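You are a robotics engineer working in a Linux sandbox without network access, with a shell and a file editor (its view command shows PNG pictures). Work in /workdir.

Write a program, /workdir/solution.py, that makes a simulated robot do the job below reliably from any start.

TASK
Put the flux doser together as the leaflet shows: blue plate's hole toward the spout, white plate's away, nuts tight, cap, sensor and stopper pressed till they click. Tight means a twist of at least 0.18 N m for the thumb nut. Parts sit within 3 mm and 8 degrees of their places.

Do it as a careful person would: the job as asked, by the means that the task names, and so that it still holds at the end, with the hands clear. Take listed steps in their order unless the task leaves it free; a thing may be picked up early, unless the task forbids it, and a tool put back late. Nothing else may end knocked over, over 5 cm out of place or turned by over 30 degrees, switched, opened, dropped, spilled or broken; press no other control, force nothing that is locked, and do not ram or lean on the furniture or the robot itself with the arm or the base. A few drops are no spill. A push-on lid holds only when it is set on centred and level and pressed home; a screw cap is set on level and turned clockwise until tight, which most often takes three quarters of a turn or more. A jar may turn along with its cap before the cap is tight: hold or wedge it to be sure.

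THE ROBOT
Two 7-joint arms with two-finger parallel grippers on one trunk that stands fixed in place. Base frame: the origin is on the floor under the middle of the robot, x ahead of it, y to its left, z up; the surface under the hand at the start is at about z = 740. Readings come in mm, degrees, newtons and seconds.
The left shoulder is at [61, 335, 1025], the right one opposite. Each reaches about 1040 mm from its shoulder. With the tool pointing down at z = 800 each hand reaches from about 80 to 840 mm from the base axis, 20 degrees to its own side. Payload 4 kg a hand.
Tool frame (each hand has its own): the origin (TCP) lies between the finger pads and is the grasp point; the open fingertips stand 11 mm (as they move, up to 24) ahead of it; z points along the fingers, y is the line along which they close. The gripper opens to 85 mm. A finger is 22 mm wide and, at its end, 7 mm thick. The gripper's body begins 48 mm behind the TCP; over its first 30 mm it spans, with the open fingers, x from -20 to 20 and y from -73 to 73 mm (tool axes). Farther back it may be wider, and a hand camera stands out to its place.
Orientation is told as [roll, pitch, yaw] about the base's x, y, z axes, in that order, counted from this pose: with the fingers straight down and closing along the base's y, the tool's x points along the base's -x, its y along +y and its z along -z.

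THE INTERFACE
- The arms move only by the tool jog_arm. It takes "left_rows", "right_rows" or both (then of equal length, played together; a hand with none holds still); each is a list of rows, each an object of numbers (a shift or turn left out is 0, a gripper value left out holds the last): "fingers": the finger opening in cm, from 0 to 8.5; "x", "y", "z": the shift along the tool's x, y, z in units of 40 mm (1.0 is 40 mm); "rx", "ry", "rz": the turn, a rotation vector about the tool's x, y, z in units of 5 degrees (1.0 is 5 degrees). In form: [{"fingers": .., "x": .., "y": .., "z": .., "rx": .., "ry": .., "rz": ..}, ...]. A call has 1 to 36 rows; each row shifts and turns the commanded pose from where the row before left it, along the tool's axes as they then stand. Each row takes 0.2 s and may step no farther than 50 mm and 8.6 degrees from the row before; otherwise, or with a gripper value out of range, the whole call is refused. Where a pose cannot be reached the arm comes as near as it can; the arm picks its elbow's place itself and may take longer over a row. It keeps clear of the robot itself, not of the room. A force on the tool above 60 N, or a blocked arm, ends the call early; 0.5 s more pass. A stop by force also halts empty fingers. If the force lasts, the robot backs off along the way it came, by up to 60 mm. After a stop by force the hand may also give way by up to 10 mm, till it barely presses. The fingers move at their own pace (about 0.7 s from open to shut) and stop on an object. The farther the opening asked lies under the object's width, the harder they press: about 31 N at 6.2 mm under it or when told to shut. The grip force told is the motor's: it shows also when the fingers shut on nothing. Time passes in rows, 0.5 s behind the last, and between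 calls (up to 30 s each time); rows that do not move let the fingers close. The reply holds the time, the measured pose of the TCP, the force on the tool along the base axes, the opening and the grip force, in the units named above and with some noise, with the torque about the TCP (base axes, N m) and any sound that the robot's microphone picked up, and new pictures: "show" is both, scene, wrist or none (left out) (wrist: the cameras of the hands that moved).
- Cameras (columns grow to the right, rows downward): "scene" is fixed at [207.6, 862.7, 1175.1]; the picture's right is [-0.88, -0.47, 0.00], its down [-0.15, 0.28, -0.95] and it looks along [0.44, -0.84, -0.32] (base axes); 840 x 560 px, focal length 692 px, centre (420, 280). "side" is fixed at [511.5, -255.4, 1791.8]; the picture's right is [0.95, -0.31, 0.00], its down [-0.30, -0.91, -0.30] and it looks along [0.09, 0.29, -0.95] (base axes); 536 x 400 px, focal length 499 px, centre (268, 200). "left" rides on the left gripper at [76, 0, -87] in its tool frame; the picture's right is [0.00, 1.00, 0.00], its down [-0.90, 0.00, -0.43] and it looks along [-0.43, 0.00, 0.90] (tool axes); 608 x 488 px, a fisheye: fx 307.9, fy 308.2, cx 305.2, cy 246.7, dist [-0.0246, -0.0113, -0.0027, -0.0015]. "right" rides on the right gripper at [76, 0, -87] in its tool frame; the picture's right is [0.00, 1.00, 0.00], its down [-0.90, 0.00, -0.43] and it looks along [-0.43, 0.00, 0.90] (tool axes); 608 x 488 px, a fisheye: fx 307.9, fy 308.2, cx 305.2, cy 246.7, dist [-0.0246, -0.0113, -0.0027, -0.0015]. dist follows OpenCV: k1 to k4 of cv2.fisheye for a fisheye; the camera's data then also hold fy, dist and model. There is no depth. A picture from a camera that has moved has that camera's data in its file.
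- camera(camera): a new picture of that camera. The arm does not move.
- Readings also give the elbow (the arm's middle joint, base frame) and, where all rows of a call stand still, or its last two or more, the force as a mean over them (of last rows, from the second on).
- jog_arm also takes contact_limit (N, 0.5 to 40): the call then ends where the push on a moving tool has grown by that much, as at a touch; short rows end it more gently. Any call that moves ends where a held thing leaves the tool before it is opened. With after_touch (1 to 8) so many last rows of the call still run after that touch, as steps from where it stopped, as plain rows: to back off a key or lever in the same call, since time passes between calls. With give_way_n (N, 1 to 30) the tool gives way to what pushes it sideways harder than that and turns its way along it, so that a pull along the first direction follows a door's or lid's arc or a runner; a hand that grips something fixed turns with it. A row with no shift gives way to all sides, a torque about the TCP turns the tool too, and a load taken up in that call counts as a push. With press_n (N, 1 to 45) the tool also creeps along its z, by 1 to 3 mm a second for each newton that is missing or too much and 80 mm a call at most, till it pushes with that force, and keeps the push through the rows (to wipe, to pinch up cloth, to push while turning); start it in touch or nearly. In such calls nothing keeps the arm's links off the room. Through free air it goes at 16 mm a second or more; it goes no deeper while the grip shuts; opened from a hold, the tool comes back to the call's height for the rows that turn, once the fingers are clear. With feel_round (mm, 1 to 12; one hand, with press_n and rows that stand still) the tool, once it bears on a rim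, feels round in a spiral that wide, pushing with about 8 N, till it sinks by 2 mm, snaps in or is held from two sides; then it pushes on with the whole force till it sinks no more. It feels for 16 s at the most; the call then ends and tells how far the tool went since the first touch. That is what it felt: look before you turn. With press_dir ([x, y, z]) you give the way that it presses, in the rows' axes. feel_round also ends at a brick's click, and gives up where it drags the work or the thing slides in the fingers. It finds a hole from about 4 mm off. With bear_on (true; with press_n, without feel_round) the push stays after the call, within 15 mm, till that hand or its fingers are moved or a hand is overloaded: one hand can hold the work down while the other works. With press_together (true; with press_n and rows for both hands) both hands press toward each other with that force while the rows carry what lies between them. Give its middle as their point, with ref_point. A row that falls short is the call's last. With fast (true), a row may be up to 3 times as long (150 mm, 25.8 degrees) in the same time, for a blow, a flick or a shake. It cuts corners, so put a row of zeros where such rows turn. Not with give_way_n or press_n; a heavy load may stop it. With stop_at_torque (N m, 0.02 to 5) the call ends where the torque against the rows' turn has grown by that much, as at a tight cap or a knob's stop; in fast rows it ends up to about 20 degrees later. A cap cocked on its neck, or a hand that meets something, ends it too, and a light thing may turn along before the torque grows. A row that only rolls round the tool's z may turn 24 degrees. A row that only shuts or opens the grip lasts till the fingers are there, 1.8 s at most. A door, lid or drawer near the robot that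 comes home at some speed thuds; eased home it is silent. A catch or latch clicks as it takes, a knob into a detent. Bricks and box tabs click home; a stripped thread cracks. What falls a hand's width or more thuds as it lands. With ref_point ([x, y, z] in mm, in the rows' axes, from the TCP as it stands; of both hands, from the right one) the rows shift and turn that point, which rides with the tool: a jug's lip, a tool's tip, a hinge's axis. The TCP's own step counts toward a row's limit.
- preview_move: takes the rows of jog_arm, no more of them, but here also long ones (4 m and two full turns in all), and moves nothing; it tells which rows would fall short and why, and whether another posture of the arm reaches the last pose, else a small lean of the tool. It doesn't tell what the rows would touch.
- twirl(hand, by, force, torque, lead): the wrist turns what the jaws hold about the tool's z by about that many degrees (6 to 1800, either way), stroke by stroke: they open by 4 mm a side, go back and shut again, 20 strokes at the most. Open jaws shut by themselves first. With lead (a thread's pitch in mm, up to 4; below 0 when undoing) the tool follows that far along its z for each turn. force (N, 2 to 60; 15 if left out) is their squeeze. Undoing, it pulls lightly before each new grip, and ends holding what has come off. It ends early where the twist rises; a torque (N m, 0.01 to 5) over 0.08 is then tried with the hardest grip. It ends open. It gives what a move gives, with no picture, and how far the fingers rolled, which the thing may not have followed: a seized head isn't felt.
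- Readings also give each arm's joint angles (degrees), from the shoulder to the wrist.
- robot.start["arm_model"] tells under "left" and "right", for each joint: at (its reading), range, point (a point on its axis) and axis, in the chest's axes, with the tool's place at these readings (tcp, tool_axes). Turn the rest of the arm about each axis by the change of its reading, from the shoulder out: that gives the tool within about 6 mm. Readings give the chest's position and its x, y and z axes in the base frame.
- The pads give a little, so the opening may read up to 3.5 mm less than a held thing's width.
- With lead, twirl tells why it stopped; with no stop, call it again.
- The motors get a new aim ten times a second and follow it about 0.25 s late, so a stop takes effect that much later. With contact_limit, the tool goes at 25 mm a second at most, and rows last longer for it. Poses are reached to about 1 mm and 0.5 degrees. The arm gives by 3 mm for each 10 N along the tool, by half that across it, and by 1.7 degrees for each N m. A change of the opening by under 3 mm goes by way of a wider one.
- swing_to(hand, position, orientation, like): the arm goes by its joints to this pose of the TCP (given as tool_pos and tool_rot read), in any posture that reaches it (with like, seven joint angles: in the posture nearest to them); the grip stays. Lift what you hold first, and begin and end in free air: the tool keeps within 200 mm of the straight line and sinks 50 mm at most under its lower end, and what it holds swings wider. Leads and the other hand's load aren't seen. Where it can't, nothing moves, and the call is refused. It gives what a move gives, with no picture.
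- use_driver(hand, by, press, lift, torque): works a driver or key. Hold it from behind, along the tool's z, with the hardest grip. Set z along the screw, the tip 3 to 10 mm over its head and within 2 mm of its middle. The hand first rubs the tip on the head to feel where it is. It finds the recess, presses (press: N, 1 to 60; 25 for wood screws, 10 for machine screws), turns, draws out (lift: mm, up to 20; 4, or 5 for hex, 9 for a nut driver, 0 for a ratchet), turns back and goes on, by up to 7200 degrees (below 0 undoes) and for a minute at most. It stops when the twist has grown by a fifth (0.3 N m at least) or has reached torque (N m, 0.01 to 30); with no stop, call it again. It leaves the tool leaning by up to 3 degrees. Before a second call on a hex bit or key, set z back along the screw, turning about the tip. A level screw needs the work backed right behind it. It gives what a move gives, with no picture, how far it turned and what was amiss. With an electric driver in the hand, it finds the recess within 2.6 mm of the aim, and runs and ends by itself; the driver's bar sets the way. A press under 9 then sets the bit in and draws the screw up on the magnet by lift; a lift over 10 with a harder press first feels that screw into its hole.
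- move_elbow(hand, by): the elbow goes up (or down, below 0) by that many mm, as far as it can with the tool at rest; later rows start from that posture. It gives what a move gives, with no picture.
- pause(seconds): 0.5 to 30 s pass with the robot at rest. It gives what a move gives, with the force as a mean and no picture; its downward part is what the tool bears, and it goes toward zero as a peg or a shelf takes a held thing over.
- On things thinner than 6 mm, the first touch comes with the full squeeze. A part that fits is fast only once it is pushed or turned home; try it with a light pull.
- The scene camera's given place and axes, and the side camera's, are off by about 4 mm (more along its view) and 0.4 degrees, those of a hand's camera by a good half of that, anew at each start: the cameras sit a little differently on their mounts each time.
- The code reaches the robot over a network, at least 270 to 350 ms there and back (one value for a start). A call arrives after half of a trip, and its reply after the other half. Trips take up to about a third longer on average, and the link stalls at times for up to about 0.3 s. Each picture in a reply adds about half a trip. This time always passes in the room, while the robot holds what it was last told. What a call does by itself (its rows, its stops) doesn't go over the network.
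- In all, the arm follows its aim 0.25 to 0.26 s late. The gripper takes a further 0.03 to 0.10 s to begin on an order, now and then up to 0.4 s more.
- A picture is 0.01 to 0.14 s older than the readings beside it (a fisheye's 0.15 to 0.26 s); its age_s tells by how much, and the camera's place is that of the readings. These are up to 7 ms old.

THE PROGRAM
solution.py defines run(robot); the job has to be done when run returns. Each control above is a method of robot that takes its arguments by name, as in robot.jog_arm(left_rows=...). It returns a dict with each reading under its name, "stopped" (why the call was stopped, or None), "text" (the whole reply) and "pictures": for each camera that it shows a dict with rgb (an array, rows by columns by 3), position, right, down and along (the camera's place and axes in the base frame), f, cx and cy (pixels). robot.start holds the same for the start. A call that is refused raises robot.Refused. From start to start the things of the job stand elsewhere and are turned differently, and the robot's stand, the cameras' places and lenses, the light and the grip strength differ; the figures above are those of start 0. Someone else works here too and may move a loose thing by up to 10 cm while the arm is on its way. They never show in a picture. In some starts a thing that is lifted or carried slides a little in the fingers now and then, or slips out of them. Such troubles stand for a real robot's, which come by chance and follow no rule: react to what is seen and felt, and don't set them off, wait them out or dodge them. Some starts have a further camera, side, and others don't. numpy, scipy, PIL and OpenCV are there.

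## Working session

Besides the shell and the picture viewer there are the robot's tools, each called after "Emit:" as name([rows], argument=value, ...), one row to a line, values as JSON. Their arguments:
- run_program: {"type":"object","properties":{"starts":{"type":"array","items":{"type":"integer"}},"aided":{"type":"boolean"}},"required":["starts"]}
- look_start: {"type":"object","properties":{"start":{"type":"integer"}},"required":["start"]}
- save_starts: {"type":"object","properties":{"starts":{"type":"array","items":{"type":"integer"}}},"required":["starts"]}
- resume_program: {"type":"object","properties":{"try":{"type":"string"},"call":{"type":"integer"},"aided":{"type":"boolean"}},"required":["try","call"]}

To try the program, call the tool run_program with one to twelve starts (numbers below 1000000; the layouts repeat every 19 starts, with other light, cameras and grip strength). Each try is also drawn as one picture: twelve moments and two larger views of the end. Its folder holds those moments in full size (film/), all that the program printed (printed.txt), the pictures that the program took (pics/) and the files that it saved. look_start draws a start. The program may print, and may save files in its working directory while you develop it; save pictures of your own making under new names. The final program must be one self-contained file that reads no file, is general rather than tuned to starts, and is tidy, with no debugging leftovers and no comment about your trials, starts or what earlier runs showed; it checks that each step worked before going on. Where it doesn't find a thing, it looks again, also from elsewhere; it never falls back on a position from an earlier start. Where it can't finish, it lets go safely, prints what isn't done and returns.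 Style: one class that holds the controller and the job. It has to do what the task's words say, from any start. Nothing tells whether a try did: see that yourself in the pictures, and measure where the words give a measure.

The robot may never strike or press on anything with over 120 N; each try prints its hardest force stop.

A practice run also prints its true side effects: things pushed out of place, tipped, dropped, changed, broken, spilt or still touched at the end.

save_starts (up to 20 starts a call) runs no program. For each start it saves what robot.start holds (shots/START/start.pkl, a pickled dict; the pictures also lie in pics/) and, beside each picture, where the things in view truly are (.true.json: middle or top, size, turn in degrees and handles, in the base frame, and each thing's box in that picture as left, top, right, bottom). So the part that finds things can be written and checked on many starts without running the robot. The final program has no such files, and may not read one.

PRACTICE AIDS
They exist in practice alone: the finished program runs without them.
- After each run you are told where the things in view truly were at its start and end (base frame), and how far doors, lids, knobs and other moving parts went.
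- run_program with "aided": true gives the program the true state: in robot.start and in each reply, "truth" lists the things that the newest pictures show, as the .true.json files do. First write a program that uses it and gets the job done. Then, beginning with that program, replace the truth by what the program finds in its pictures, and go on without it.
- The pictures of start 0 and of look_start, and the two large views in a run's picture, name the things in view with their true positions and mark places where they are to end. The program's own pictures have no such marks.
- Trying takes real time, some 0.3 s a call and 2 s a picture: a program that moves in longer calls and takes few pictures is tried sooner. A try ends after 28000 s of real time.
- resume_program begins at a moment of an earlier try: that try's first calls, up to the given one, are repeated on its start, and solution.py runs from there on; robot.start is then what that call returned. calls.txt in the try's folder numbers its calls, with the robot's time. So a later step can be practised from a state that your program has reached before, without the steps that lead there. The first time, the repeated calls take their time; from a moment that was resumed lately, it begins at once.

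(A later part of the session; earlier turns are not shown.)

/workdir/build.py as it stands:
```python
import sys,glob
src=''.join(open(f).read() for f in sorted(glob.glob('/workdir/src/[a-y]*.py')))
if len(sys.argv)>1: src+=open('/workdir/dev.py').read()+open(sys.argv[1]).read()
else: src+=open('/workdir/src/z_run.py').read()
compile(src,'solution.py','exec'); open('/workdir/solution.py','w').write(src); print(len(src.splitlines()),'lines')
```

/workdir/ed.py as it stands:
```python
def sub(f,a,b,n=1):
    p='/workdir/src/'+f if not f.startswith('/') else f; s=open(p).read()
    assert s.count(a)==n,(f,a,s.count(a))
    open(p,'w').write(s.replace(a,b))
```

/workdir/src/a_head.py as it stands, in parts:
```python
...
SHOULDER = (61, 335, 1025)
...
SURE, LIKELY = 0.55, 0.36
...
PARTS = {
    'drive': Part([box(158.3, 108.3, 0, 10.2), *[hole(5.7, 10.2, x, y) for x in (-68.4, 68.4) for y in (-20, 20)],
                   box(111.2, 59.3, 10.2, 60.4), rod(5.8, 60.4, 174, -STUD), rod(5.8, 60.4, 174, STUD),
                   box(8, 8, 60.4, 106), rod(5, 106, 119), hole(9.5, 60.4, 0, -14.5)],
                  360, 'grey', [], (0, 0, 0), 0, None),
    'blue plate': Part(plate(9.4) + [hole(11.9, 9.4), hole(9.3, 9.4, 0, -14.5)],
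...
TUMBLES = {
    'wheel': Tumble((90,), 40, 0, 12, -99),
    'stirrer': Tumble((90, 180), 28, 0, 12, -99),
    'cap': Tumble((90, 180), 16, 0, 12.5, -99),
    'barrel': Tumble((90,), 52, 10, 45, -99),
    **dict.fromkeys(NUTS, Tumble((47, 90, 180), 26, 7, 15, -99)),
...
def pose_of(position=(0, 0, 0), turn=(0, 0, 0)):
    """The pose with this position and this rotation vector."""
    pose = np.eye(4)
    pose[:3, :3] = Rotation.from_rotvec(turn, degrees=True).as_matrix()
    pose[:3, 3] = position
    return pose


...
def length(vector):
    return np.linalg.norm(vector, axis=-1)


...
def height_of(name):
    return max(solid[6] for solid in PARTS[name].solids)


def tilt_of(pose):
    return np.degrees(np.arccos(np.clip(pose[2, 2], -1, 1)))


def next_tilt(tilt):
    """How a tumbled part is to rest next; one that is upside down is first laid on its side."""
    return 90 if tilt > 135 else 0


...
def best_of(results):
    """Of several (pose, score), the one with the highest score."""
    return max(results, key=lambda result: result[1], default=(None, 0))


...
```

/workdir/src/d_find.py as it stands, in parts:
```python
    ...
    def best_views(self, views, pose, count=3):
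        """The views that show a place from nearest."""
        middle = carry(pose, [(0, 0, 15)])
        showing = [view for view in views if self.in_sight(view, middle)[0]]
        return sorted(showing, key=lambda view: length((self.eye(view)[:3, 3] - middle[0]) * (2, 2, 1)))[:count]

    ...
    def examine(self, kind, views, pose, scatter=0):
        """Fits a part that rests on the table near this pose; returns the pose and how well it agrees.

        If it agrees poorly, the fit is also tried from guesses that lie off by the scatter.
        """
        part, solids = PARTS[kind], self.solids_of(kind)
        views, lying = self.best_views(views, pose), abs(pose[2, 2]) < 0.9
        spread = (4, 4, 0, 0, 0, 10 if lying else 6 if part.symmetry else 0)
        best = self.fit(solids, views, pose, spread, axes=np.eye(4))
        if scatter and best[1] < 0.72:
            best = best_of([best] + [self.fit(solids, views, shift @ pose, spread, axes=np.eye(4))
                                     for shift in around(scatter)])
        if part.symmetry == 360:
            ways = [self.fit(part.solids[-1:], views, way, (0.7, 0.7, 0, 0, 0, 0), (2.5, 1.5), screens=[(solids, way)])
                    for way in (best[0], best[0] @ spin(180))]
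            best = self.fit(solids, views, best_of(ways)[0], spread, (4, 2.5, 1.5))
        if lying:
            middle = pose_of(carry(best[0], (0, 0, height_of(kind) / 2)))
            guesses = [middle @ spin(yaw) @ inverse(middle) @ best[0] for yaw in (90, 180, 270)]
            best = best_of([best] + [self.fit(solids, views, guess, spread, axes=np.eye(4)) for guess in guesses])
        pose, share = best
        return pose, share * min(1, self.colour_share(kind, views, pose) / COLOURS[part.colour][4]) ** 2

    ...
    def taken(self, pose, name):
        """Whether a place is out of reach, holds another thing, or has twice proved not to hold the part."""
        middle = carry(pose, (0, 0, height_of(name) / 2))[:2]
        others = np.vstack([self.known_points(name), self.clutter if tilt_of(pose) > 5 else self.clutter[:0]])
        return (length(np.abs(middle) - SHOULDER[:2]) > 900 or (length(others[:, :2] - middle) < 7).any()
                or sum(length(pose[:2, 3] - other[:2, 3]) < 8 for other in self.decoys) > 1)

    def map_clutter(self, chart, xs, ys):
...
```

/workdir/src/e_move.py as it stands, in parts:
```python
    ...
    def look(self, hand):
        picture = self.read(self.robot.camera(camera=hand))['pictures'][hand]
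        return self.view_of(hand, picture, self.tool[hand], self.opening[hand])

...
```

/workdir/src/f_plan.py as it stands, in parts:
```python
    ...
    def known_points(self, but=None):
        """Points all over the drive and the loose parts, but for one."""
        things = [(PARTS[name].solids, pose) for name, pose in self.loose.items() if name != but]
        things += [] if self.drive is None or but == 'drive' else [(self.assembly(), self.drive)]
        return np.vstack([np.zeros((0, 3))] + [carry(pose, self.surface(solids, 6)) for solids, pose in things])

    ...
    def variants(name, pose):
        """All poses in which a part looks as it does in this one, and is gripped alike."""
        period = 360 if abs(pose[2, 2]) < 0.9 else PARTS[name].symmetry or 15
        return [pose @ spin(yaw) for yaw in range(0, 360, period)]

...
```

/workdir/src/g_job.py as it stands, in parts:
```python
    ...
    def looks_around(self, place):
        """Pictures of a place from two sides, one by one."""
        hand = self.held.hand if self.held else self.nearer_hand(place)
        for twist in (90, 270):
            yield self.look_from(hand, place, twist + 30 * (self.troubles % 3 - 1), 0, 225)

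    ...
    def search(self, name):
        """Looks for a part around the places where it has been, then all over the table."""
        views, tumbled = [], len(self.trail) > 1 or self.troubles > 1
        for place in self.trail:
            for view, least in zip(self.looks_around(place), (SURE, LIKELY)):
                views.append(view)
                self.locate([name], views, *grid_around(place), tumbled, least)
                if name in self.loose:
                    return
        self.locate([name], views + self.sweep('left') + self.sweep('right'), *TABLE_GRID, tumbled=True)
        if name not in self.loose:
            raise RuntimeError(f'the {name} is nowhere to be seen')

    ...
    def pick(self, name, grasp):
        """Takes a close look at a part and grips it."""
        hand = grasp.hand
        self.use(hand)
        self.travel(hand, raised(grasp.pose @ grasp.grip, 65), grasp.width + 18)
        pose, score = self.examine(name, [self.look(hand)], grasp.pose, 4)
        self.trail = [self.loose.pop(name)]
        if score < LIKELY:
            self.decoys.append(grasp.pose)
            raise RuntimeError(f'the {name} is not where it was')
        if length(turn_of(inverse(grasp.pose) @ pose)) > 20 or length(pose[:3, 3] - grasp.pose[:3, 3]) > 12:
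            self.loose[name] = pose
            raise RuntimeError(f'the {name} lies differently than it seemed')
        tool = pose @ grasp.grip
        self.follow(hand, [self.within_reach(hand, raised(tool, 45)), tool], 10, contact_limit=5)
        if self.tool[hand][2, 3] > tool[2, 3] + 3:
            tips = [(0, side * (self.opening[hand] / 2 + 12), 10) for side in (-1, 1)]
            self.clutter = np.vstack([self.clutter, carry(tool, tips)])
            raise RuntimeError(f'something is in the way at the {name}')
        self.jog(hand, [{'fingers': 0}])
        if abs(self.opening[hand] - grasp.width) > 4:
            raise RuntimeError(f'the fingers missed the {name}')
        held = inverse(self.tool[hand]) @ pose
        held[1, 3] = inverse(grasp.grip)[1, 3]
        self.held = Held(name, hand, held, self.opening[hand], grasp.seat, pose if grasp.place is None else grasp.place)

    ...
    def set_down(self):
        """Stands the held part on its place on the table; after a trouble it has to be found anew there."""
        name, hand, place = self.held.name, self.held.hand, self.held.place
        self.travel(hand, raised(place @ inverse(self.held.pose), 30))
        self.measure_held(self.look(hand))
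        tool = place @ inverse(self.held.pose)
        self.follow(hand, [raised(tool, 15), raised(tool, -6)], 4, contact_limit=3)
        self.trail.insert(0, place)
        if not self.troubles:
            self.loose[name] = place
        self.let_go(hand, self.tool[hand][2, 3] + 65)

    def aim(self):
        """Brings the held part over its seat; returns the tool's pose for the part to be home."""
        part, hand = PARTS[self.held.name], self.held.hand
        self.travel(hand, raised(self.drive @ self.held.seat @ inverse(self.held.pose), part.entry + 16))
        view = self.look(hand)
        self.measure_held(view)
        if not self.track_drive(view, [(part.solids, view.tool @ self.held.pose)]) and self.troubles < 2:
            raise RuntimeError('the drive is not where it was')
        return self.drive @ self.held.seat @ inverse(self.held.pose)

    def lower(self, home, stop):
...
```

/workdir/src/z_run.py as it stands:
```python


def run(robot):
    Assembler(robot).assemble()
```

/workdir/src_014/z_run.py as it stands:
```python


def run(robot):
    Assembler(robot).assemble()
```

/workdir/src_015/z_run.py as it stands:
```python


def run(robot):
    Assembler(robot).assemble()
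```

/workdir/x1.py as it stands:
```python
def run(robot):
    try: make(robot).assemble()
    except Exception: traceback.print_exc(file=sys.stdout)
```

```bash
cd /workdir; export OMP_NUM_THREADS=1 OPENBLAS_NUM_THREADS=1; cat > /tmp/e5.py <<'EOF'
import sys; sys.path.insert(0,'/workdir')
from ed import sub
sub('d_find.py',"""        others = np.vstack([self.known_points(name), self.clutter if tilt_of(pose) > 5 else self.clutter[:0]])
        return (length(np.abs(middle) - SHOULDER[:2]) > 900 or (length(others[:, :2] - middle) < 7).any()
""","""        others = np.vstack([self.known_points(name), self.clutter if tilt_of(pose) > 5 else self.clutter[:0]])
        gap = 20 if is_lying(pose) and PARTS[name].colour in ('grey', 'clear') else 7
        return (length(np.abs(middle) - SHOULDER[:2]) > 900 or (length(others[:, :2] - middle) < gap).any()
""")
sub('a_head.py',"""def next_tilt(tilt):""","""def is_lying(pose):
    return abs(pose[2, 2]) < 0.9


def next_tilt(tilt):""")
sub('d_find.py',"self.best_views(views, pose), abs(pose[2, 2]) < 0.9","self.best_views(views, pose), is_lying(pose)")
sub('f_plan.py',"360 if abs(pose[2, 2]) < 0.9 else","360 if is_lying(pose) else")
sub('g_job.py',"""        pose, score = self.examine(name, [self.look(hand)], grasp.pose, 4)
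""","""        view = self.look(hand)
        pose, score = self.examine(name, [view], grasp.pose, 4)
        if self.troubles and name in TUMBLES and 180 in TUMBLES[name].tilts and not is_lying(pose):
            other, other_score = self.examine(name, [view], pose @ pose_of((0, 0, height_of(name)), (0, 180, 0)), 4)
            pose, score = best_of([(pose, score), (other, other_score + 0.025 * other[2, 2])])
""")
sub('g_job.py',"""        if not self.troubles:
            self.loose[name] = place""","""        if not self.troubles or is_lying(place):
            self.loose[name] = place""")
sub('g_job.py',"zip(self.looks_around(place), (SURE, LIKELY)):","zip(self.looks_around(place), (SURE, SURE if self.decoys else LIKELY)):")
sub('g_job.py',"""            self.trail = [self.loose.pop(name)]
            raise RuntimeError(f'the {name} cannot be gripped where it lies')""","""            self.decoys.append(self.loose.pop(name))
            self.note_place(self.decoys[-1])
            raise RuntimeError(f'the {name} cannot be gripped where it lies')""")
EOF
python3 /tmp/e5.py; grep -n "trail" src/*.py
```

```text
src/b_class.py:13:        self.trail = []
src/e_move.py:58:            self.trail.append(self.tool[lost.hand])
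src/g_job.py:61:        views, tumbled = [], len(self.trail) > 1 or self.troubles > 1
src/g_job.py:62:        for place in self.trail:
src/g_job.py:121:        self.trail = [self.loose.pop(name)]
src/g_job.py:168:        self.trail.insert(0, place)
src/g_job.py:216:        self.trail.append(self.drive)
src/g_job.py:227:        if not self.trail or length(self.trail[-1][:2, 3] - self.drive[:2, 3]) > 70:
src/g_job.py:331:            self.trail += [self.tool[hand]] if self.held else []
src/g_job.py:341:        self.trail, self.decoys, self.troubles, troubled = [], [], 0, False
```

```bash
cd /workdir; export OMP_NUM_THREADS=1 OPENBLAS_NUM_THREADS=1; cat > /tmp/e6.py <<'EOF'
import sys; sys.path.insert(0,'/workdir')
from ed import sub
sub('g_job.py',"""            self.decoys.append(self.loose.pop(name))
            self.note_place(self.decoys[-1])
""","""            self.trail = [self.loose.pop(name)]
            self.decoys += self.trail
""")
sub('g_job.py',"SURE if self.decoys else LIKELY","SURE if len(self.decoys) > 1 else LIKELY")
EOF
python3 /tmp/e6.py; python3 t2.py $(seq 19 28) > o1.txt 2>&1 & python3 t2.py $(seq 29 37) > o2.txt 2>&1; wait; cat o1.txt o2.txt
```

```text
leaf 90 83 19 driv 0.49 e1.1, stir 0.53 e0.6, cap 0.49 e1.2 | blue:RELAY l10 w54 lean8 [440 210], barr:RELAY r17 w52 lean16 [ 725 -225] 25 2
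leaf 150 150 20 driv 0.52 e0.7 | hous:RELAY l16 w38 lean8 [485 180] 25 2
leaf 61 52 21  |  22 2
leaf 118 117 22 driv 0.49 e0.9, barr 0.44 e0.3 | whit:RELAY l25 w46 lean16 [725 300] 26 3
leaf 120 129 23 driv 0.45 e0.5, barr 0.44 e0.4, sens 0.45 e1.1 |  25 1
leaf 77 75 24  |  24 1
leaf 73 80 25  | blue:l31, cap:RELAY l18 w16 lean16 [590 105], firs:RELAY r9 w26 lean8 [ 635 -240] 25 3
leaf 77 78 26 driv 0.55 e1.8 |  26 1
leaf 71 69 27 driv 0.45 e0.7 | whit:l36, cap:RELAY l17 w16 lean16 [725 300], seco:RELAY l10 w26 lean8 [725 195] 35 3
leaf 147 142 28 barr 0.54 e2.3, sens 0.52 e1.2 | whee:l30, whit:RELAY l3 w54 lean0 [590  75], stir:RELAY l0 w25 lean0 [590 105], firs:RELAY r18 w26 lean16 [ 635 -240] 28 4
leaf 133 138 29 driv 0.49 e0.4, barr 0.54 e0.9 | stir:RELAY l10 w25 lean8 [620  60] 25 2
leaf 125 117 30 driv 0.51 e1.0 | stop:r27 24 2
leaf 73 84 31 driv 0.53 e1.3 | whee:RELAY l16 w40 lean16 [590 255], whit:RELAY l16 w54 lean8 [725 165], firs:RELAY r16 w26 lean16 [ 545 -150] 24 3
leaf 106 102 32 driv 0.52 e1.4, whit 0.54 e1.7, cap 0.47 e1.8, barr 0.54 e0.4, stop 0.47 e2.8, sens 0.53 e1.5 | cap:RELAY l24 w16 lean24 [590 105], sens:RELAY r16 w18 lean16 [ 680 -180] 27 3
leaf 53 53 33 barr 0.48 e1.0, sens 0.51 e0.7 | hous:RELAY l15 w54 lean8 [530 255], whit:RELAY l32 w46 lean24 [545 300], hold:RELAY r3 w54 lean0 [ 575 -120], stop:RELAY r3 w16 lean0 [ 590 -105] 22 4
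leaf 74 78 34  |  23 2
leaf 71 71 35  | stir:RELAY l36 w25 lean32 [725 300], firs:RELAY r0 w26 lean0 [ 515 -180] 23 2
leaf 96 88 36 driv 0.47 e0.4 |  26 3
leaf 102 103 37  | cap:RELAY l32 w16 lean32 [710 300] 33 4
```

```bash
cd /workdir; python3 build.py x1.py
```

```text
1431 lines
```

Emit:
run_program(starts=[77,78,79,80,81,82,83,84,85,86,87,88], aided=true)

```text
start 77: the program ran to its end; ended at 872 s after 249 calls; force stops 0; side effects: none; picture: runs/016_start77/film.png
truly, at the start (base frame, mm): doser drive middle [491.0, -133.0, 829.0], turned 59.0 degrees; outlet plate middle [404.0, 67.0, 745.0], turned 73.0 degrees; pocket wheel middle [490.0, 108.0, 746.0], turned 119.0 degrees; wheel housing middle [831.0, 229.0, 746.0], turned -60.0 degrees; inlet plate middle [701.0, 110.0, 748.0], turned -94.0 degrees; stirrer middle [541.0, 41.0, 748.0], turned -85.0 degrees; barrel middle [429.0, -436.0, 767.0], turned -17.0 degrees; bottle holder middle [695.0, -415.0, 747.0], turned -143.0 degrees; shaft cap middle [676.0, 214.0, 747.0], turned -99.0 degrees; thumb nut middle [633.0, -208.0, 748.0], turned 72.0 degrees; thumb nut middle [347.0, -253.0, 748.0], turned 59.0 degrees; level sensor middle [349.0, -329.0, 769.0], turned 59.0 degrees; dust stopper middle [592.0, 7.0, 755.0], turned -88.0 degrees; mask middle [533.0, 320.0, 748.0], turned -90.0 degrees; mask middle [623.0, 315.0, 748.0], turned -90.0 degrees; mask middle [523.0, 405.0, 748.0], turned -90.0 degrees
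truly, at the end (base frame, mm): doser drive middle [490.0, -133.0, 829.0], turned 58.0 degrees; outlet plate middle [490.0, -133.0, 807.0], turned 59.0 degrees; pocket wheel middle [490.0, -133.0, 818.0], turned 58.0 degrees; wheel housing middle [490.0, -133.0, 818.0], turned -121.0 degrees; inlet plate middle [490.0, -133.0, 832.0], turned 58.0 degrees; stirrer middle [490.0, -133.0, 842.0], turned -122.0 degrees; barrel middle [489.0, -133.0, 862.0], turned 27.0 degrees; bottle holder middle [477.0, -125.0, 896.0], turned 58.0 degrees; shaft cap middle [490.0, -133.0, 858.0], turned -176.0 degrees; thumb nut middle [467.0, -171.0, 911.0], turned -16.0 degrees; thumb nut middle [514.0, -95.0, 911.0], turned 52.0 degrees; level sensor middle [454.0, -111.0, 920.0], turned 73.0 degrees; dust stopper middle [490.0, -133.0, 908.0], turned -90.0 degrees; mask middle [523.0, 405.0, 748.0], turned -90.0 degrees; mask middle [533.0, 320.0, 748.0], turned -90.0 degrees; mask middle [613.0, 400.0, 748.0], turned -90.0 degrees
Trouble: the fingers missed the housing.
The flux doser is assembled.

start 78: the program ran to its end; ended at 902 s after 257 calls; force stops 0; side effects: none; picture: runs/016_start78/film.png
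truly, at the start (base frame, mm): doser drive middle [570.0, 103.0, 829.0], turned -89.0 degrees; outlet plate middle [425.0, 59.0, 745.0], turned -9.0 degrees; pocket wheel middle [651.0, 350.0, 746.0], turned -18.0 degrees; wheel housing middle [613.0, -64.0, 746.0], turned 21.0 degrees; inlet plate middle [382.0, 165.0, 748.0], turned -165.0 degrees; stirrer middle [519.0, 283.0, 748.0], turned 112.0 degrees; barrel middle [496.0, -74.0, 767.0], turned 98.0 degrees; bottle holder middle [589.0, -229.0, 747.0], turned -103.0 degrees; shaft cap middle [405.0, 277.0, 747.0], turned -43.0 degrees; thumb nut middle [396.0, -222.0, 748.0], turned -87.0 degrees; thumb nut middle [436.0, -150.0, 748.0], turned -8.0 degrees; level sensor middle [393.0, -118.0, 769.0], turned 152.0 degrees; dust stopper middle [681.0, 143.0, 755.0], turned -41.0 degrees; parts block middle [733.0, -65.0, 749.0], turned -90.0 degrees
truly, at the end (base frame, mm): doser drive middle [570.0, 103.0, 829.0], turned -89.0 degrees; outlet plate middle [569.0, 103.0, 807.0], turned -89.0 degrees; pocket wheel middle [569.0, 103.0, 818.0], turned -89.0 degrees; wheel housing middle [570.0, 103.0, 818.0], turned -89.0 degrees; inlet plate middle [570.0, 102.0, 832.0], turned -89.0 degrees; stirrer middle [569.0, 103.0, 842.0], turned 1.0 degrees; barrel middle [569.0, 102.0, 862.0], turned 85.0 degrees; bottle holder middle [585.0, 103.0, 896.0], turned -89.0 degrees; shaft cap middle [570.0, 103.0, 858.0], turned -82.0 degrees; thumb nut middle [569.0, 148.0, 911.0], turned -136.0 degrees; thumb nut middle [570.0, 58.0, 911.0], turned 21.0 degrees; level sensor middle [612.0, 104.0, 920.0], turned -177.0 degrees; dust stopper middle [570.0, 103.0, 908.0], turned -85.0 degrees; mask middle [533.0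, 520.0, 748.0], turned -90.0 degrees; mask middle [523.0, 605.0, 748.0], turned -90.0 degrees; mask middle [623.0, 515.0, 748.0], turned -90.0 degrees
Trouble: the fingers missed the blue plate.
Trouble: the stirrer slipped out of the fingers.
The flux doser is assembled.

start 79: the program ran to its end; ended at 1201 s after 368 calls; force stops 7, the hardest at 80 N; side effects: xd nut0 on the floor; picture: runs/016_start79/film.png
truly, at the start (base frame, mm): doser drive middle [613.0, 17.0, 829.0], turned -19.0 degrees; outlet plate middle [386.0, 114.0, 745.0], turned -168.0 degrees; pocket wheel middle [704.0, 370.0, 746.0], turned 129.0 degrees; wheel housing middle [693.0, 185.0, 746.0], turned -107.0 degrees; inlet plate middle [835.0, 305.0, 748.0], turned 69.0 degrees; stirrer middle [606.0, 211.0, 748.0], turned 35.0 degrees; barrel middle [448.0, -7.0, 767.0], turned 105.0 degrees; bottle holder middle [714.0, -355.0, 747.0], turned -109.0 degrees; shaft cap middle [750.0, -24.0, 747.0], turned 59.0 degrees; thumb nut middle [357.0, -177.0, 748.0], turned 159.0 degrees; thumb nut middle [578.0, -155.0, 748.0], turned -140.0 degrees; level sensor middle [531.0, -335.0, 769.0], turned 169.0 degrees; dust stopper middle [580.0, -101.0, 755.0], turned 132.0 degrees; parts block middle [733.0, -165.0, 749.0], turned -90.0 degrees
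truly, at the end (base frame, mm): doser drive middle [613.0, 17.0, 829.0], turned -19.0 degrees; outlet plate middle [614.0, 16.0, 807.0], turned -19.0 degrees; pocket wheel middle [614.0, 17.0, 818.0], turned 71.0 degrees; wheel housing middle [613.0, 17.0, 818.0], turned 161.0 degrees; inlet plate middle [613.0, 16.0, 832.0], turned -19.0 degrees; stirrer middle [613.0, 17.0, 842.0], turned -19.0 degrees; barrel middle [612.0, 16.0, 862.0], turned 114.0 degrees; bottle holder middle [618.0, 31.0, 896.0], turned -19.0 degrees; shaft cap middle [613.0, 17.0, 858.0], turned 40.0 degrees; thumb nut middle [988.0, -664.0, 13.0], turned -175.0 degrees; thumb nut middle [656.0, 2.0, 912.0], turned 79.0 degrees; level sensor middle [531.0, -335.0, 769.0], turned 169.0 degrees; dust stopper middle [580.0, -101.0, 755.0], turned 132.0 degrees; mask middle [533.0, 420.0, 748.0], turned -90.0 degrees; mask middle [523.0, 505.0, 748.0], turned -90.0 degrees; mask middle [623.0, 415.0, 748.0], turned -90.0 degrees
Trouble: the blue plate slipped out of the fingers.
Trouble: the second nut slipped out of the fingers.
Trouble: the second nut is not where it was.
Trouble: the second nut cannot be gripped where it lies.
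Trouble: the second nut is nowhere to be seen.
Trouble: the second nut is nowhere to be seen.
Trouble: the left hand was held up on its way.
Trouble: the left hand was held up on its way.
Trouble: the left hand was held up on its way.
Trouble: the left hand was held up on its way.
Trouble: the left hand was held up on its way.
Trouble: the left hand was held up on its way.
Trouble: the left hand was held up on its way.
Not done: mounting the second nut, tightening the nuts, mounting the stopper, mounting the sensor.

start 80: the program ran to its end; ended at 796 s after 235 calls; force stops 0; side effects: none; picture: runs/016_start80/film.png
truly, at the start (base frame, mm): doser drive middle [438.0, 36.0, 829.0], turned -11.0 degrees; outlet plate middle [524.0, -98.0, 745.0], turned -15.0 degrees; pocket wheel middle [709.0, -75.0, 746.0], turned -179.0 degrees; wheel housing middle [645.0, 218.0, 746.0], turned -2.0 degrees; inlet plate middle [679.0, 67.0, 748.0], turned 101.0 degrees; stirrer middle [621.0, -80.0, 748.0], turned 5.0 degrees; barrel middle [409.0, -311.0, 767.0], turned -160.0 degrees; bottle holder middle [653.0, -397.0, 747.0], turned -158.0 degrees; shaft cap middle [456.0, 188.0, 747.0], turned 133.0 degrees; thumb nut middle [685.0, -142.0, 748.0], turned 88.0 degrees; thumb nut middle [598.0, -234.0, 748.0], turned -134.0 degrees; level sensor middle [741.0, -138.0, 769.0], turned -108.0 degrees; dust stopper middle [537.0, -225.0, 755.0], turned -136.0 degrees; mask middle [533.0, 320.0, 748.0], turned -90.0 degrees; mask middle [623.0, 315.0, 748.0], turned -90.0 degrees; mask middle [523.0, 405.0, 748.0], turned -90.0 degrees
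truly, at the end (base frame, mm): doser drive middle [438.0, 36.0, 829.0], turned -11.0 degrees; outlet plate middle [438.0, 36.0, 807.0], turned -10.0 degrees; pocket wheel middle [437.0, 36.0, 818.0], turned -101.0 degrees; wheel housing middle [438.0, 36.0, 818.0], turned -10.0 degrees; inlet plate middle [438.0, 35.0, 832.0], turned -10.0 degrees; stirrer middle [438.0, 36.0, 842.0], turned -11.0 degrees; barrel middle [438.0, 34.0, 862.0], turned -141.0 degrees; bottle holder middle [441.0, 50.0, 896.0], turned -10.0 degrees; shaft cap middle [438.0, 36.0, 858.0], turned 110.0 degrees; thumb nut middle [482.0, 27.0, 911.0], turned 105.0 degrees; thumb nut middle [393.0, 44.0, 911.0], turned 174.0 degrees; level sensor middle [445.0, 76.0, 920.0], turned -89.0 degrees; dust stopper middle [438.0, 35.0, 908.0], turned -132.0 degrees; mask middle [523.0, 405.0, 748.0], turned -90.0 degrees; mask middle [533.0, 320.0, 748.0], turned -90.0 degrees; mask middle [613.0, 400.0, 748.0], turned -90.0 degrees
Trouble: the fingers missed the housing.
The flux doser is assembled.

start 81: the program ran to its end; ended at 756 s after 217 calls; force stops 0; side effects: none; picture: runs/016_start81/film.png
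truly, at the start (base frame, mm): doser drive middle [552.0, 27.0, 829.0], turned -159.0 degrees; outlet plate middle [375.0, 158.0, 745.0], turned -62.0 degrees; pocket wheel middle [629.0, 367.0, 746.0], turned -97.0 degrees; wheel housing middle [649.0, 267.0, 746.0], turned -48.0 degrees; inlet plate middle [813.0, 328.0, 748.0], turned 175.0 degrees; stirrer middle [411.0, 282.0, 748.0], turned 34.0 degrees; barrel middle [604.0, -261.0, 767.0], turned -123.0 degrees; bottle holder middle [734.0, -251.0, 747.0], turned -29.0 degrees; shaft cap middle [747.0, 218.0, 747.0], turned 47.0 degrees; thumb nut middle [455.0, -113.0, 748.0], turned 2.0 degrees; thumb nut middle [535.0, -305.0, 748.0], turned -76.0 degrees; level sensor middle [707.0, -28.0, 769.0], turned 37.0 degrees; dust stopper middle [739.0, 18.0, 755.0], turned -18.0 degrees; parts block middle [783.0, -115.0, 749.0], turned -90.0 degrees
truly, at the end (base frame, mm): doser drive middle [552.0, 27.0, 829.0], turned -159.0 degrees; outlet plate middle [552.0, 26.0, 807.0], turned -160.0 degrees; pocket wheel middle [552.0, 26.0, 818.0], turned -159.0 degrees; wheel housing middle [553.0, 27.0, 818.0], turned 21.0 degrees; inlet plate middle [552.0, 27.0, 832.0], turned -159.0 degrees; stirrer middle [552.0, 27.0, 842.0], turned 21.0 degrees; barrel middle [552.0, 27.0, 862.0], turned -102.0 degrees; bottle holder middle [558.0, 12.0, 896.0], turned -159.0 degrees; shaft cap middle [552.0, 27.0, 858.0], turned 54.0 degrees; thumb nut middle [510.0, 11.0, 911.0], turned 14.0 degrees; thumb nut middle [594.0, 43.0, 911.0], turned -125.0 degrees; level sensor middle [567.0, -13.0, 920.0], turned 73.0 degrees; dust stopper middle [552.0, 26.0, 908.0], turned -13.0 degrees; mask middle [583.0, 470.0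, 748.0], turned -90.0 degrees; mask middle [573.0, 555.0, 748.0], turned -90.0 degrees; mask middle [673.0, 465.0, 748.0], turned -90.0 degrees
The flux doser is assembled.

start 82: the program ran to its end; ended at 801 s after 231 calls; force stops 0; side effects: none; picture: runs/016_start82/film.png
truly, at the start (base frame, mm): doser drive middle [603.0, -68.0, 829.0], turned -90.0 degrees; outlet plate middle [618.0, 139.0, 745.0], turned 89.0 degrees; pocket wheel middle [387.0, 32.0, 746.0], turned -72.0 degrees; wheel housing middle [711.0, 100.0, 746.0], turned -66.0 degrees; inlet plate middle [467.0, 278.0, 748.0], turned 82.0 degrees; stirrer middle [751.0, 283.0, 748.0], turned 159.0 degrees; barrel middle [479.0, -108.0, 767.0], turned 63.0 degrees; bottle holder middle [765.0, -386.0, 747.0], turned 124.0 degrees; shaft cap middle [853.0, 256.0, 747.0], turned 36.0 degrees; thumb nut middle [755.0, -73.0, 748.0], turned -46.0 degrees; thumb nut middle [562.0, -199.0, 748.0], turned -66.0 degrees; level sensor middle [699.0, -134.0, 769.0], turned 119.0 degrees; dust stopper middle [722.0, -249.0, 755.0], turned -63.0 degrees; mask middle [583.0, 370.0, 748.0], turned -90.0 degrees; mask middle [673.0, 365.0, 748.0], turned -90.0 degrees; mask middle [573.0, 455.0, 748.0], turned -90.0 degrees
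truly, at the end (base frame, mm): doser drive middle [603.0, -68.0, 829.0], turned -90.0 degrees; outlet plate middle [603.0, -67.0, 807.0], turned -89.0 degrees; pocket wheel middle [602.0, -67.0, 818.0], turned -89.0 degrees; wheel housing middle [603.0, -67.0, 818.0], turned -89.0 degrees; inlet plate middle [602.0, -68.0, 832.0], turned -90.0 degrees; stirrer middle [603.0, -68.0, 842.0], turned 91.0 degrees; barrel middle [602.0, -67.0, 862.0], turned 93.0 degrees; bottle holder middle [617.0, -67.0, 896.0], turned -90.0 degrees; shaft cap middle [603.0, -68.0, 858.0], turned 50.0 degrees; thumb nut middle [603.0, -113.0, 911.0], turned -46.0 degrees; thumb nut middle [602.0, -23.0, 911.0], turned -141.0 degrees; level sensor middle [644.0, -67.0, 920.0], turned 135.0 degrees; dust stopper middle [602.0, -67.0, 908.0], turned -18.0 degrees; mask middle [573.0, 455.0, 748.0], turned -90.0 degrees; mask middle [583.0, 370.0, 748.0], turned -90.0 degrees; mask middle [663.0, 450.0, 748.0], turned -90.0 degrees
The flux doser is assembled.

start 83: the program ran to its end; ended at 720 s after 211 calls; force stops 0; side effects: none; picture: runs/016_start83/film.png
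truly, at the start (base frame, mm): doser drive middle [548.0, 30.0, 829.0], turned 22.0 degrees; outlet plate middle [490.0, 359.0, 745.0], turned -153.0 degrees; pocket wheel middle [446.0, 214.0, 746.0], turned 155.0 degrees; wheel housing middle [682.0, 246.0, 746.0], turned -98.0 degrees; inlet plate middle [764.0, 243.0, 748.0], turned -84.0 degrees; stirrer middle [778.0, 376.0, 748.0], turned 10.0 degrees; barrel middle [605.0, -296.0, 767.0], turned -135.0 degrees; bottle holder middle [515.0, -191.0, 747.0], turned -7.0 degrees; shaft cap middle [596.0, 228.0, 747.0], turned 36.0 degrees; thumb nut middle [638.0, -142.0, 748.0], turned -64.0 degrees; thumb nut middle [481.0, -334.0, 748.0], turned -169.0 degrees; level sensor middle [695.0, -4.0, 769.0], turned 112.0 degrees; dust stopper middle [738.0, -289.0, 755.0], turned -152.0 degrees
truly, at the end (base frame, mm): doser drive middle [548.0, 30.0, 829.0], turned 22.0 degrees; outlet plate middle [548.0, 31.0, 807.0], turned 22.0 degrees; wheel housing middle [548.0, 30.0, 818.0], turned 22.0 degrees; inlet plate middle [548.0, 30.0, 832.0], turned 22.0 degrees; stirrer middle [548.0, 30.0, 842.0], turned 22.0 degrees; barrel middle [548.0, 30.0, 862.0], turned -98.0 degrees; bottle holder middle [543.0, 44.0, 896.0], turned 22.0 degrees; shaft cap middle [548.0, 30.0, 858.0], turned 44.0 degrees; thumb nut middle [506.0, 13.0, 911.0], turned -114.0 degrees; thumb nut middle [590.0, 47.0, 911.0], turned -146.0 degrees; level sensor middle [533.0, 69.0, 920.0], turned 149.0 degrees; dust stopper middle [549.0, 30.0, 908.0], turned -116.0 degrees; mask middle [583.0, 470.0, 748.0], turned -90.0 degrees; mask middle [573.0, 555.0, 748.0], turned -90.0 degrees; mask middle [673.0, 465.0, 748.0], turned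 -90.0 degrees
The flux doser is assembled.

start 84: the program ran to its end; ended at 779 s after 232 calls; force stops 0; side effects: none; picture: runs/016_start84/film.png
truly, at the start (base frame, mm): doser drive middle [536.0, 64.0, 829.0], turned 125.0 degrees; outlet plate middle [554.0, 221.0, 745.0], turned -2.0 degrees; pocket wheel middle [567.0, 351.0, 746.0], turned 24.0 degrees; wheel housing middle [663.0, 239.0, 746.0], turned -85.0 degrees; inlet plate middle [766.0, 140.0, 748.0], turned -90.0 degrees; stirrer middle [386.0, 305.0, 748.0], turned -176.0 degrees; barrel middle [487.0, -143.0, 767.0], turned -81.0 degrees; bottle holder middle [641.0, -108.0, 747.0], turned 175.0 degrees; shaft cap middle [851.0, 313.0, 747.0], turned -82.0 degrees; thumb nut middle [744.0, 30.0, 748.0], turned 142.0 degrees; thumb nut middle [603.0, -311.0, 748.0], turned -156.0 degrees; level sensor middle [693.0, 112.0, 769.0], turned 163.0 degrees; dust stopper middle [681.0, -23.0, 755.0], turned -179.0 degrees
truly, at the end (base frame, mm): doser drive middle [536.0, 64.0, 829.0], turned 125.0 degrees; outlet plate middle [536.0, 64.0, 807.0], turned 125.0 degrees; pocket wheel middle [536.0, 63.0, 818.0], turned 35.0 degrees; wheel housing middle [536.0, 64.0, 818.0], turned -55.0 degrees; inlet plate middle [536.0, 63.0, 832.0], turned 125.0 degrees; stirrer middle [536.0, 63.0, 842.0], turned -145.0 degrees; barrel middle [536.0, 63.0, 862.0], turned -61.0 degrees; bottle holder middle [523.0, 55.0, 896.0], turned 125.0 degrees; shaft cap middle [536.0, 64.0, 858.0], turned -106.0 degrees; thumb nut middle [562.0, 27.0, 911.0], turned 50.0 degrees; thumb nut middle [511.0, 101.0, 911.0], turned -131.0 degrees; level sensor middle [501.0, 40.0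, 920.0], turned 167.0 degrees; dust stopper middle [536.0, 64.0, 908.0], turned -114.0 degrees; mask middle [583.0, 470.0, 748.0], turned -90.0 degrees; mask middle [573.0, 555.0, 748.0], turned -90.0 degrees; mask middle [673.0, 465.0, 748.0], turned -90.0 degrees
The flux doser is assembled.

start 85: the program ran to its end; ended at 878 s after 255 calls; force stops 0; side effects: none; picture: runs/016_start85/film.png
truly, at the start (base frame, mm): doser drive middle [645.0, -96.0, 829.0], turned -148.0 degrees; outlet plate middle [447.0, 71.0, 745.0], turned -123.0 degrees; pocket wheel middle [777.0, 304.0, 746.0], turned -71.0 degrees; wheel housing middle [623.0, 133.0, 746.0], turned -82.0 degrees; inlet plate middle [715.0, 71.0, 748.0], turned -89.0 degrees; stirrer middle [717.0, 216.0, 748.0], turned 176.0 degrees; barrel middle [403.0, -419.0, 767.0], turned 8.0 degrees; bottle holder middle [385.0, -177.0, 747.0], turned 172.0 degrees; shaft cap middle [652.0, 241.0, 747.0], turned -159.0 degrees; thumb nut middle [827.0, -333.0, 748.0], turned 170.0 degrees; thumb nut middle [653.0, -310.0, 748.0], turned -5.0 degrees; level sensor middle [570.0, -339.0, 769.0], turned -35.0 degrees; dust stopper middle [549.0, -266.0, 755.0], turned 130.0 degrees; mask middle [533.0, 320.0, 748.0], turned -90.0 degrees; mask middle [623.0, 315.0, 748.0], turned -90.0 degrees
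truly, at the end (base frame, mm): doser drive middle [646.0, -96.0, 829.0], turned -148.0 degrees; outlet plate middle [646.0, -96.0, 807.0], turned -148.0 degrees; pocket wheel middle [645.0, -96.0, 818.0], turned -59.0 degrees; wheel housing middle [646.0, -95.0, 818.0], turned 33.0 degrees; inlet plate middle [645.0, -96.0, 832.0], turned -147.0 degrees; stirrer middle [645.0, -96.0, 842.0], turned 122.0 degrees; barrel middle [645.0, -96.0, 862.0], turned 41.0 degrees; bottle holder middle [654.0, -109.0, 896.0], turned -148.0 degrees; shaft cap middle [646.0, -96.0, 858.0], turned -127.0 degrees; thumb nut middle [684.0, -71.0, 911.0], turned 96.0 degrees; thumb nut middle [608.0, -120.0, 911.0], turned 20.0 degrees; level sensor middle [668.0, -131.0, 920.0], turned -47.0 degrees; dust stopper middle [646.0, -96.0, 908.0], turned 132.0 degrees; mask middle [523.0, 405.0, 748.0], turned -90.0 degrees; mask middle [533.0, 320.0, 748.0], turned -90.0 degrees; mask middle [613.0, 400.0, 748.0], turned -90.0 degrees
Trouble: the fingers missed the white plate.
The flux doser is assembled.

start 86: the program ran to its end; ended at 797 s after 235 calls; force stops 0; side effects: none; picture: runs/016_start86/film.png
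truly, at the start (base frame, mm): doser drive middle [577.0, -102.0, 829.0], turned -87.0 degrees; outlet plate middle [452.0, 70.0, 745.0], turned 173.0 degrees; pocket wheel middle [468.0, 162.0, 746.0], turned 138.0 degrees; wheel housing middle [749.0, 241.0, 746.0], turned -16.0 degrees; inlet plate middle [632.0, 124.0, 748.0], turned 47.0 degrees; stirrer middle [721.0, -10.0, 748.0], turned 22.0 degrees; barrel middle [400.0, -319.0, 767.0], turned 2.0 degrees; bottle holder middle [585.0, -341.0, 747.0], turned -29.0 degrees; shaft cap middle [665.0, -204.0, 747.0], turned -174.0 degrees; thumb nut middle [452.0, -214.0, 748.0], turned 160.0 degrees; thumb nut middle [775.0, -356.0, 748.0], turned 117.0 degrees; level sensor middle [597.0, -226.0, 769.0], turned -39.0 degrees; dust stopper middle [690.0, -138.0, 755.0], turned -135.0 degrees; mask middle [533.0, 320.0, 748.0], turned -90.0 degrees; mask middle [623.0, 315.0, 748.0], turned -90.0 degrees; mask middle [523.0, 405.0, 748.0], turned -90.0 degrees
truly, at the end (base frame, mm): doser drive middle [577.0, -102.0, 829.0], turned -87.0 degrees; outlet plate middle [577.0, -102.0, 807.0], turned -87.0 degrees; pocket wheel middle [577.0, -102.0, 818.0], turned 94.0 degrees; wheel housing middle [577.0, -102.0, 818.0], turned 93.0 degrees; inlet plate middle [577.0, -103.0, 832.0], turned -86.0 degrees; stirrer middle [577.0, -102.0, 842.0], turned 3.0 degrees; barrel middle [577.0, -103.0, 862.0], turned 65.0 degrees; bottle holder middle [592.0, -102.0, 896.0], turned -87.0 degrees; shaft cap middle [577.0, -102.0, 858.0], turned -126.0 degrees; thumb nut middle [574.0, -57.0, 911.0], turned 73.0 degrees; thumb nut middle [580.0, -147.0, 911.0], turned 152.0 degrees; level sensor middle [618.0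, -100.0, 920.0], turned -36.0 degrees; dust stopper middle [577.0, -102.0, 908.0], turned -86.0 degrees; mask middle [523.0, 405.0, 748.0], turned -90.0 degrees; mask middle [533.0, 320.0, 748.0], turned -90.0 degrees; mask middle [613.0, 400.0, 748.0], turned -90.0 degrees
Trouble: the fingers missed the second nut.
The flux doser is assembled.

start 87: the program ran to its end; ended at 867 s after 250 calls; force stops 0; side effects: none; picture: runs/016_start87/film.png
truly, at the start (base frame, mm): doser drive middle [476.0, -199.0, 829.0], turned -170.0 degrees; outlet plate middle [465.0, 75.0, 745.0], turned 168.0 degrees; pocket wheel middle [607.0, 60.0, 746.0], turned 97.0 degrees; wheel housing middle [666.0, 178.0, 746.0], turned -50.0 degrees; inlet plate middle [654.0, -16.0, 748.0], turned -1.0 degrees; stirrer middle [514.0, 269.0, 748.0], turned -53.0 degrees; barrel middle [503.0, -423.0, 767.0], turned -151.0 degrees; bottle holder middle [435.0, -55.0, 747.0], turned -160.0 degrees; shaft cap middle [769.0, 260.0, 747.0], turned -120.0 degrees; thumb nut middle [610.0, -292.0, 748.0], turned -119.0 degrees; thumb nut middle [608.0, -196.0, 748.0], turned -63.0 degrees; level sensor middle [611.0, -102.0, 769.0], turned -26.0 degrees; dust stopper middle [810.0, -307.0, 755.0], turned -7.0 degrees
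truly, at the end (base frame, mm): doser drive middle [475.0, -198.0, 829.0], turned -170.0 degrees; outlet plate middle [475.0, -198.0, 807.0], turned -169.0 degrees; pocket wheel middle [476.0, -198.0, 818.0], turned 100.0 degrees; wheel housing middle [475.0, -198.0, 818.0], turned -170.0 degrees; inlet plate middle [476.0, -198.0, 832.0], turned -169.0 degrees; stirrer middle [475.0, -198.0, 842.0], turned -80.0 degrees; barrel middle [476.0, -198.0, 862.0], turned -111.0 degrees; bottle holder middle [479.0, -214.0, 896.0], turned -170.0 degrees; shaft cap middle [475.0, -198.0, 858.0], turned -139.0 degrees; thumb nut middle [431.0, -206.0, 911.0], turned -117.0 degrees; thumb nut middle [520.0, -190.0, 911.0], turned -143.0 degrees; level sensor middle [483.0, -240.0, 920.0], turned -5.0 degrees; dust stopper middle [476.0, -199.0, 908.0], turned 3.0 degrees; mask middle [523.0, 455.0, 748.0], turned -90.0 degrees; mask middle [533.0, 370.0, 748.0], turned -90.0 degrees; mask middle [613.0, 450.0, 748.0], turned -90.0 degrees
Trouble: the white plate slipped out of the fingers.
Trouble: the sensor slipped out of the fingers.
The flux doser is assembled.

start 88: the program ran to its end; ended at 840 s after 248 calls; force stops 0; side effects: none; picture: runs/016_start88/film.png
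truly, at the start (base frame, mm): doser drive middle [542.0, 69.0, 829.0], turned -177.0 degrees; outlet plate middle [530.0, 215.0, 745.0], turned 56.0 degrees; pocket wheel middle [840.0, 283.0, 746.0], turned -128.0 degrees; wheel housing middle [686.0, 167.0, 746.0], turned 76.0 degrees; inlet plate middle [773.0, 131.0, 748.0], turned -88.0 degrees; stirrer middle [703.0, -87.0, 748.0], turned -118.0 degrees; barrel middle [489.0, -123.0, 767.0], turned -81.0 degrees; bottle holder middle [530.0, -341.0, 747.0], turned 115.0 degrees; shaft cap middle [748.0, 292.0, 747.0], turned -13.0 degrees; thumb nut middle [634.0, -168.0, 748.0], turned -121.0 degrees; thumb nut middle [836.0, -364.0, 748.0], turned 50.0 degrees; level sensor middle [570.0, -20.0, 769.0], turned 152.0 degrees; dust stopper middle [654.0, -262.0, 755.0], turned 89.0 degrees; mask middle [583.0, 370.0, 748.0], turned -90.0 degrees
truly, at the end (base frame, mm): doser drive middle [542.0, 69.0, 829.0], turned -177.0 degrees; outlet plate middle [541.0, 70.0, 807.0], turned -177.0 degrees; pocket wheel middle [541.0, 70.0, 818.0], turned -177.0 degrees; wheel housing middle [542.0, 69.0, 818.0], turned -177.0 degrees; inlet plate middle [542.0, 70.0, 832.0], turned -177.0 degrees; stirrer middle [541.0, 70.0, 842.0], turned -87.0 degrees; barrel middle [542.0, 70.0, 862.0], turned -63.0 degrees; bottle holder middle [542.0, 54.0, 896.0], turned -177.0 degrees; shaft cap middle [542.0, 69.0, 858.0], turned -41.0 degrees; thumb nut middle [587.0, 72.0, 911.0], turned 169.0 degrees; thumb nut middle [497.0, 67.0, 911.0], turned 69.0 degrees; level sensor middle [543.0, 28.0, 920.0], turned 35.0 degrees; dust stopper middle [541.0, 70.0, 908.0], turned 122.0 degrees; mask middle [573.0, 455.0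, 748.0], turned -90.0 degrees; mask middle [583.0, 370.0, 748.0], turned -90.0 degrees; mask middle [663.0, 450.0, 748.0], turned -90.0 degrees
The flux doser is assembled.
```

```bash
cd /workdir; grep -n "second nut\|!!" runs/016_start79/log.txt | cut -c1-160 | head -60
```

```text
36:   detect@44 second nut 0 0.82 [ 357.3  -177.45] TRUE second nut off [-0.3  0.4 -0.4] tilt 0
48:!! Trouble: the blue plate slipped out of the fingers.
220:== pick second nut 0.0 left [ 0.   0.  28.7  0.   0.   0. ] at [ 357.3  -177.45  740.  ] tilt 0
223:   close@177 [ 0.29 -1.38] -0.0 score 0.69 TRUE second nut off [-0.6  1.8 -0.4] tilt 0
227:!! Trouble: the second nut slipped out of the fingers.
233:   seated@185 0.12 col 0.01 TRUE second nut off [ 84.4 -29.5   0.6] tilt 0
236:   detect@188 second nut 0 0.19 [ 183.26 -284.73] TRUE second nut off [472.7 286.7 163.6] tilt 0
237:   detect@188 second nut 47 0.27 [ 211.82 -233.72] TRUE second nut off [450.3 235.7 160.4] tilt 0
238:   detect@188 second nut 90 0.24 [537.92 -15.36] TRUE second nut off [121.8  24.9 159.1] tilt 0
239:   detect@188 second nut 180 0.16 [539.67 -26.35] TRUE second nut off [116.3  28.3 164.6] tilt 0
241:   detect@190 second nut 0 0.14 [ 183.16 -217.63] TRUE second nut off [472.8 219.6 163.6] tilt 0
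242:   detect@190 second nut 47 0.45 [521.64 -26.47] TRUE second nut off [132.5  22.6 160.4] tilt 0
243:   detect@190 second nut 90 0.30 [537.31 -14.46] TRUE second nut off [121.7  24.3 159.1] tilt 0
244:   detect@190 second nut 180 0.18 [539.39 -26.43] TRUE second nut off [116.6  28.4 164.6] tilt 0
245:== pick second nut 45.9 right [-15.81   0.    24.51   0.    55.   180.  ] at [521.64 -26.47 745.84] tilt 46 to [500. -75. 740.] tilt 0
247:   close@192 [ 7.66 16.18] 179.2 score 0.22 TRUE second nut off [128.7  18.1 160.4] tilt 0
248:!! Trouble: the second nut is not where it was.
256:   detect@200 second nut 0 0.20 [ 692.79 -125.97] TRUE second nut off [-36.8 128.  163.6] tilt 0
257:   detect@200 second nut 47 0.30 [572.33 -39.72] TRUE second nut off [ 82.8  35.6 160.4] tilt 0
258:   detect@200 second nut 90 0.38 [565.67 -39.88] TRUE second nut off [ 86.9  34.2 159.1] tilt 0
259:   detect@200 second nut 180 0.27 [574.49 -34.04] TRUE second nut off [ 81.5  36.  164.6] tilt 0
261:   detect@202 second nut 0 0.17 [599.45 -49.13] TRUE second nut off [ 56.5  51.1 163.6] tilt 0
262:   detect@202 second nut 47 0.36 [ 688.69 -146.24] TRUE second nut off [-38.8 148.1 160.4] tilt 0
263:   detect@202 second nut 90 0.33 [569.94 -41.97] TRUE second nut off [ 83.2  36.1 159.1] tilt 0
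264:   detect@202 second nut 180 0.17 [598.68 -49.43] TRUE second nut off [ 57.3  51.4 164.6] tilt 0
279:   detect@228 second nut 0 0.33 [534.7  422.66] TRUE second nut off [ 121.3 -420.7  163.6] tilt 0
280:   detect@228 second nut 47 0.44 [852.63 601.81] TRUE second nut off [-202.7 -600.8  160.4] tilt 0
281:   detect@228 second nut 90 0.33 [663.2   74.28] TRUE second nut off [ -4.5 -64.3 159.1] tilt 0
282:   detect@228 second nut 180 0.16 [ 775.34 -202.89] TRUE second nut off [-119.3  204.9  164.6] tilt 0
283:!! Trouble: the second nut cannot be gripped where it lies.
289:   detect@234 second nut 0 0.35 [835.71 641.55] TRUE second nut off [-179.7 -639.6  163.6] tilt 0
290:   detect@234 second nut 47 0.41 [843.93 755.22] TRUE second nut off [-181.9 -754.6  160.4] tilt 0
291:   detect@234 second nut 90 0.41 [833.99 766.75] TRUE second nut off [-186.1 -762.5  159.1] tilt 0
292:   detect@234 second nut 180 0.37 [838.9  644.59] TRUE second nut off [-182.9 -642.6  164.6] tilt 0
294:   detect@236 second nut 0 0.35 [705.55 498.08] TRUE second nut off [ -49.6 -496.1  163.6] tilt 0
295:   detect@236 second nut 47 0.41 [843.93 755.22] TRUE second nut off [-181.9 -754.6  160.4] tilt 0
296:   detect@236 second nut 90 0.41 [833.99 766.75] TRUE second nut off [-186.1 -762.5  159.1] tilt 0
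297:   detect@236 second nut 180 0.35 [837.41 758.01] TRUE second nut off [-181.4 -756.   164.6] tilt 0
311:   detect@261 second nut 0 0.32 [705.8  498.85] TRUE second nut off [ -49.8 -496.8  163.6] tilt 0
312:   detect@261 second nut 47 0.13 [217.24 -95.21] TRUE second nut off [444.9  97.2 160.4] tilt 0
313:   detect@261 second nut 90 0.25 [817.81   0.55] TRUE second nut off [-153.8   -1.1  159.1] tilt 0
314:   detect@261 second nut 180 0.02 [778.84 -73.99] TRUE second nut off [-122.8   76.   164.6] tilt 0
315:!! Trouble: the second nut is nowhere to be seen.
321:   detect@267 second nut 0 0.38 [836.45 578.31] TRUE second nut off [-180.4 -576.3  163.6] tilt 0
322:   detect@267 second nut 47 0.40 [719.96 713.85] TRUE second nut off [ -62.9 -717.9  160.4] tilt 0
323:   detect@267 second nut 90 0.36 [818.52 674.85] TRUE second nut off [-170.9 -672.7  159.1] tilt 0
324:   detect@267 second nut 180 0.35 [837.78 670.04] TRUE second nut off [-181.8 -668.   164.6] tilt 0
326:   detect@269 second nut 0 0.37 [706.2  499.95] TRUE second nut off [ -50.2 -497.9  163.6] tilt 0
327:   detect@269 second nut 47 0.31 [844.8  652.89] TRUE second nut off [-183.  -648.8  160.4] tilt 0
328:   detect@269 second nut 90 0.29 [770.71 736.59] TRUE second nut off [-123.1 -733.9  159.1] tilt 0
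329:   detect@269 second nut 180 0.28 [839.77 648.87] TRUE second nut off [-183.8 -646.9  164.6] tilt 0
344:   detect@295 second nut 0 0.35 [706.1  500.66] TRUE second nut off [ -50.1 -498.7  163.6] tilt 0
345:   detect@295 second nut 47 0.31 [212.36 128.31] TRUE second nut off [ 449.8 -126.2  160.4] tilt 0
346:   detect@295 second nut 90 0.33 [800.93   3.9 ] TRUE second nut off [-152.8    1.   159.1] tilt 0
347:   detect@295 second nut 180 0.02 [712.98  22.29] TRUE second nut off [-57.  -20.3 164.6] tilt 0
348:!! Trouble: the second nut is nowhere to be seen.
355:   detect@302 second nut 0 0.42 [827.77 697.86] TRUE second nut off [-171.8 -695.9  163.6] tilt 0
356:   detect@302 second nut 47 0.40 [835.28 662.14] TRUE second nut off [-173.4 -661.8  160.4] tilt 0
357:   detect@302 second nut 90 0.44 [833.36 773.86] TRUE second nut off [-169.5 -774.9  159.1] tilt 0
358:   detect@302 second nut 180 0.39 [828.34 670.06] TRUE second nut off [-172.3 -668.1  164.6] tilt 0
```

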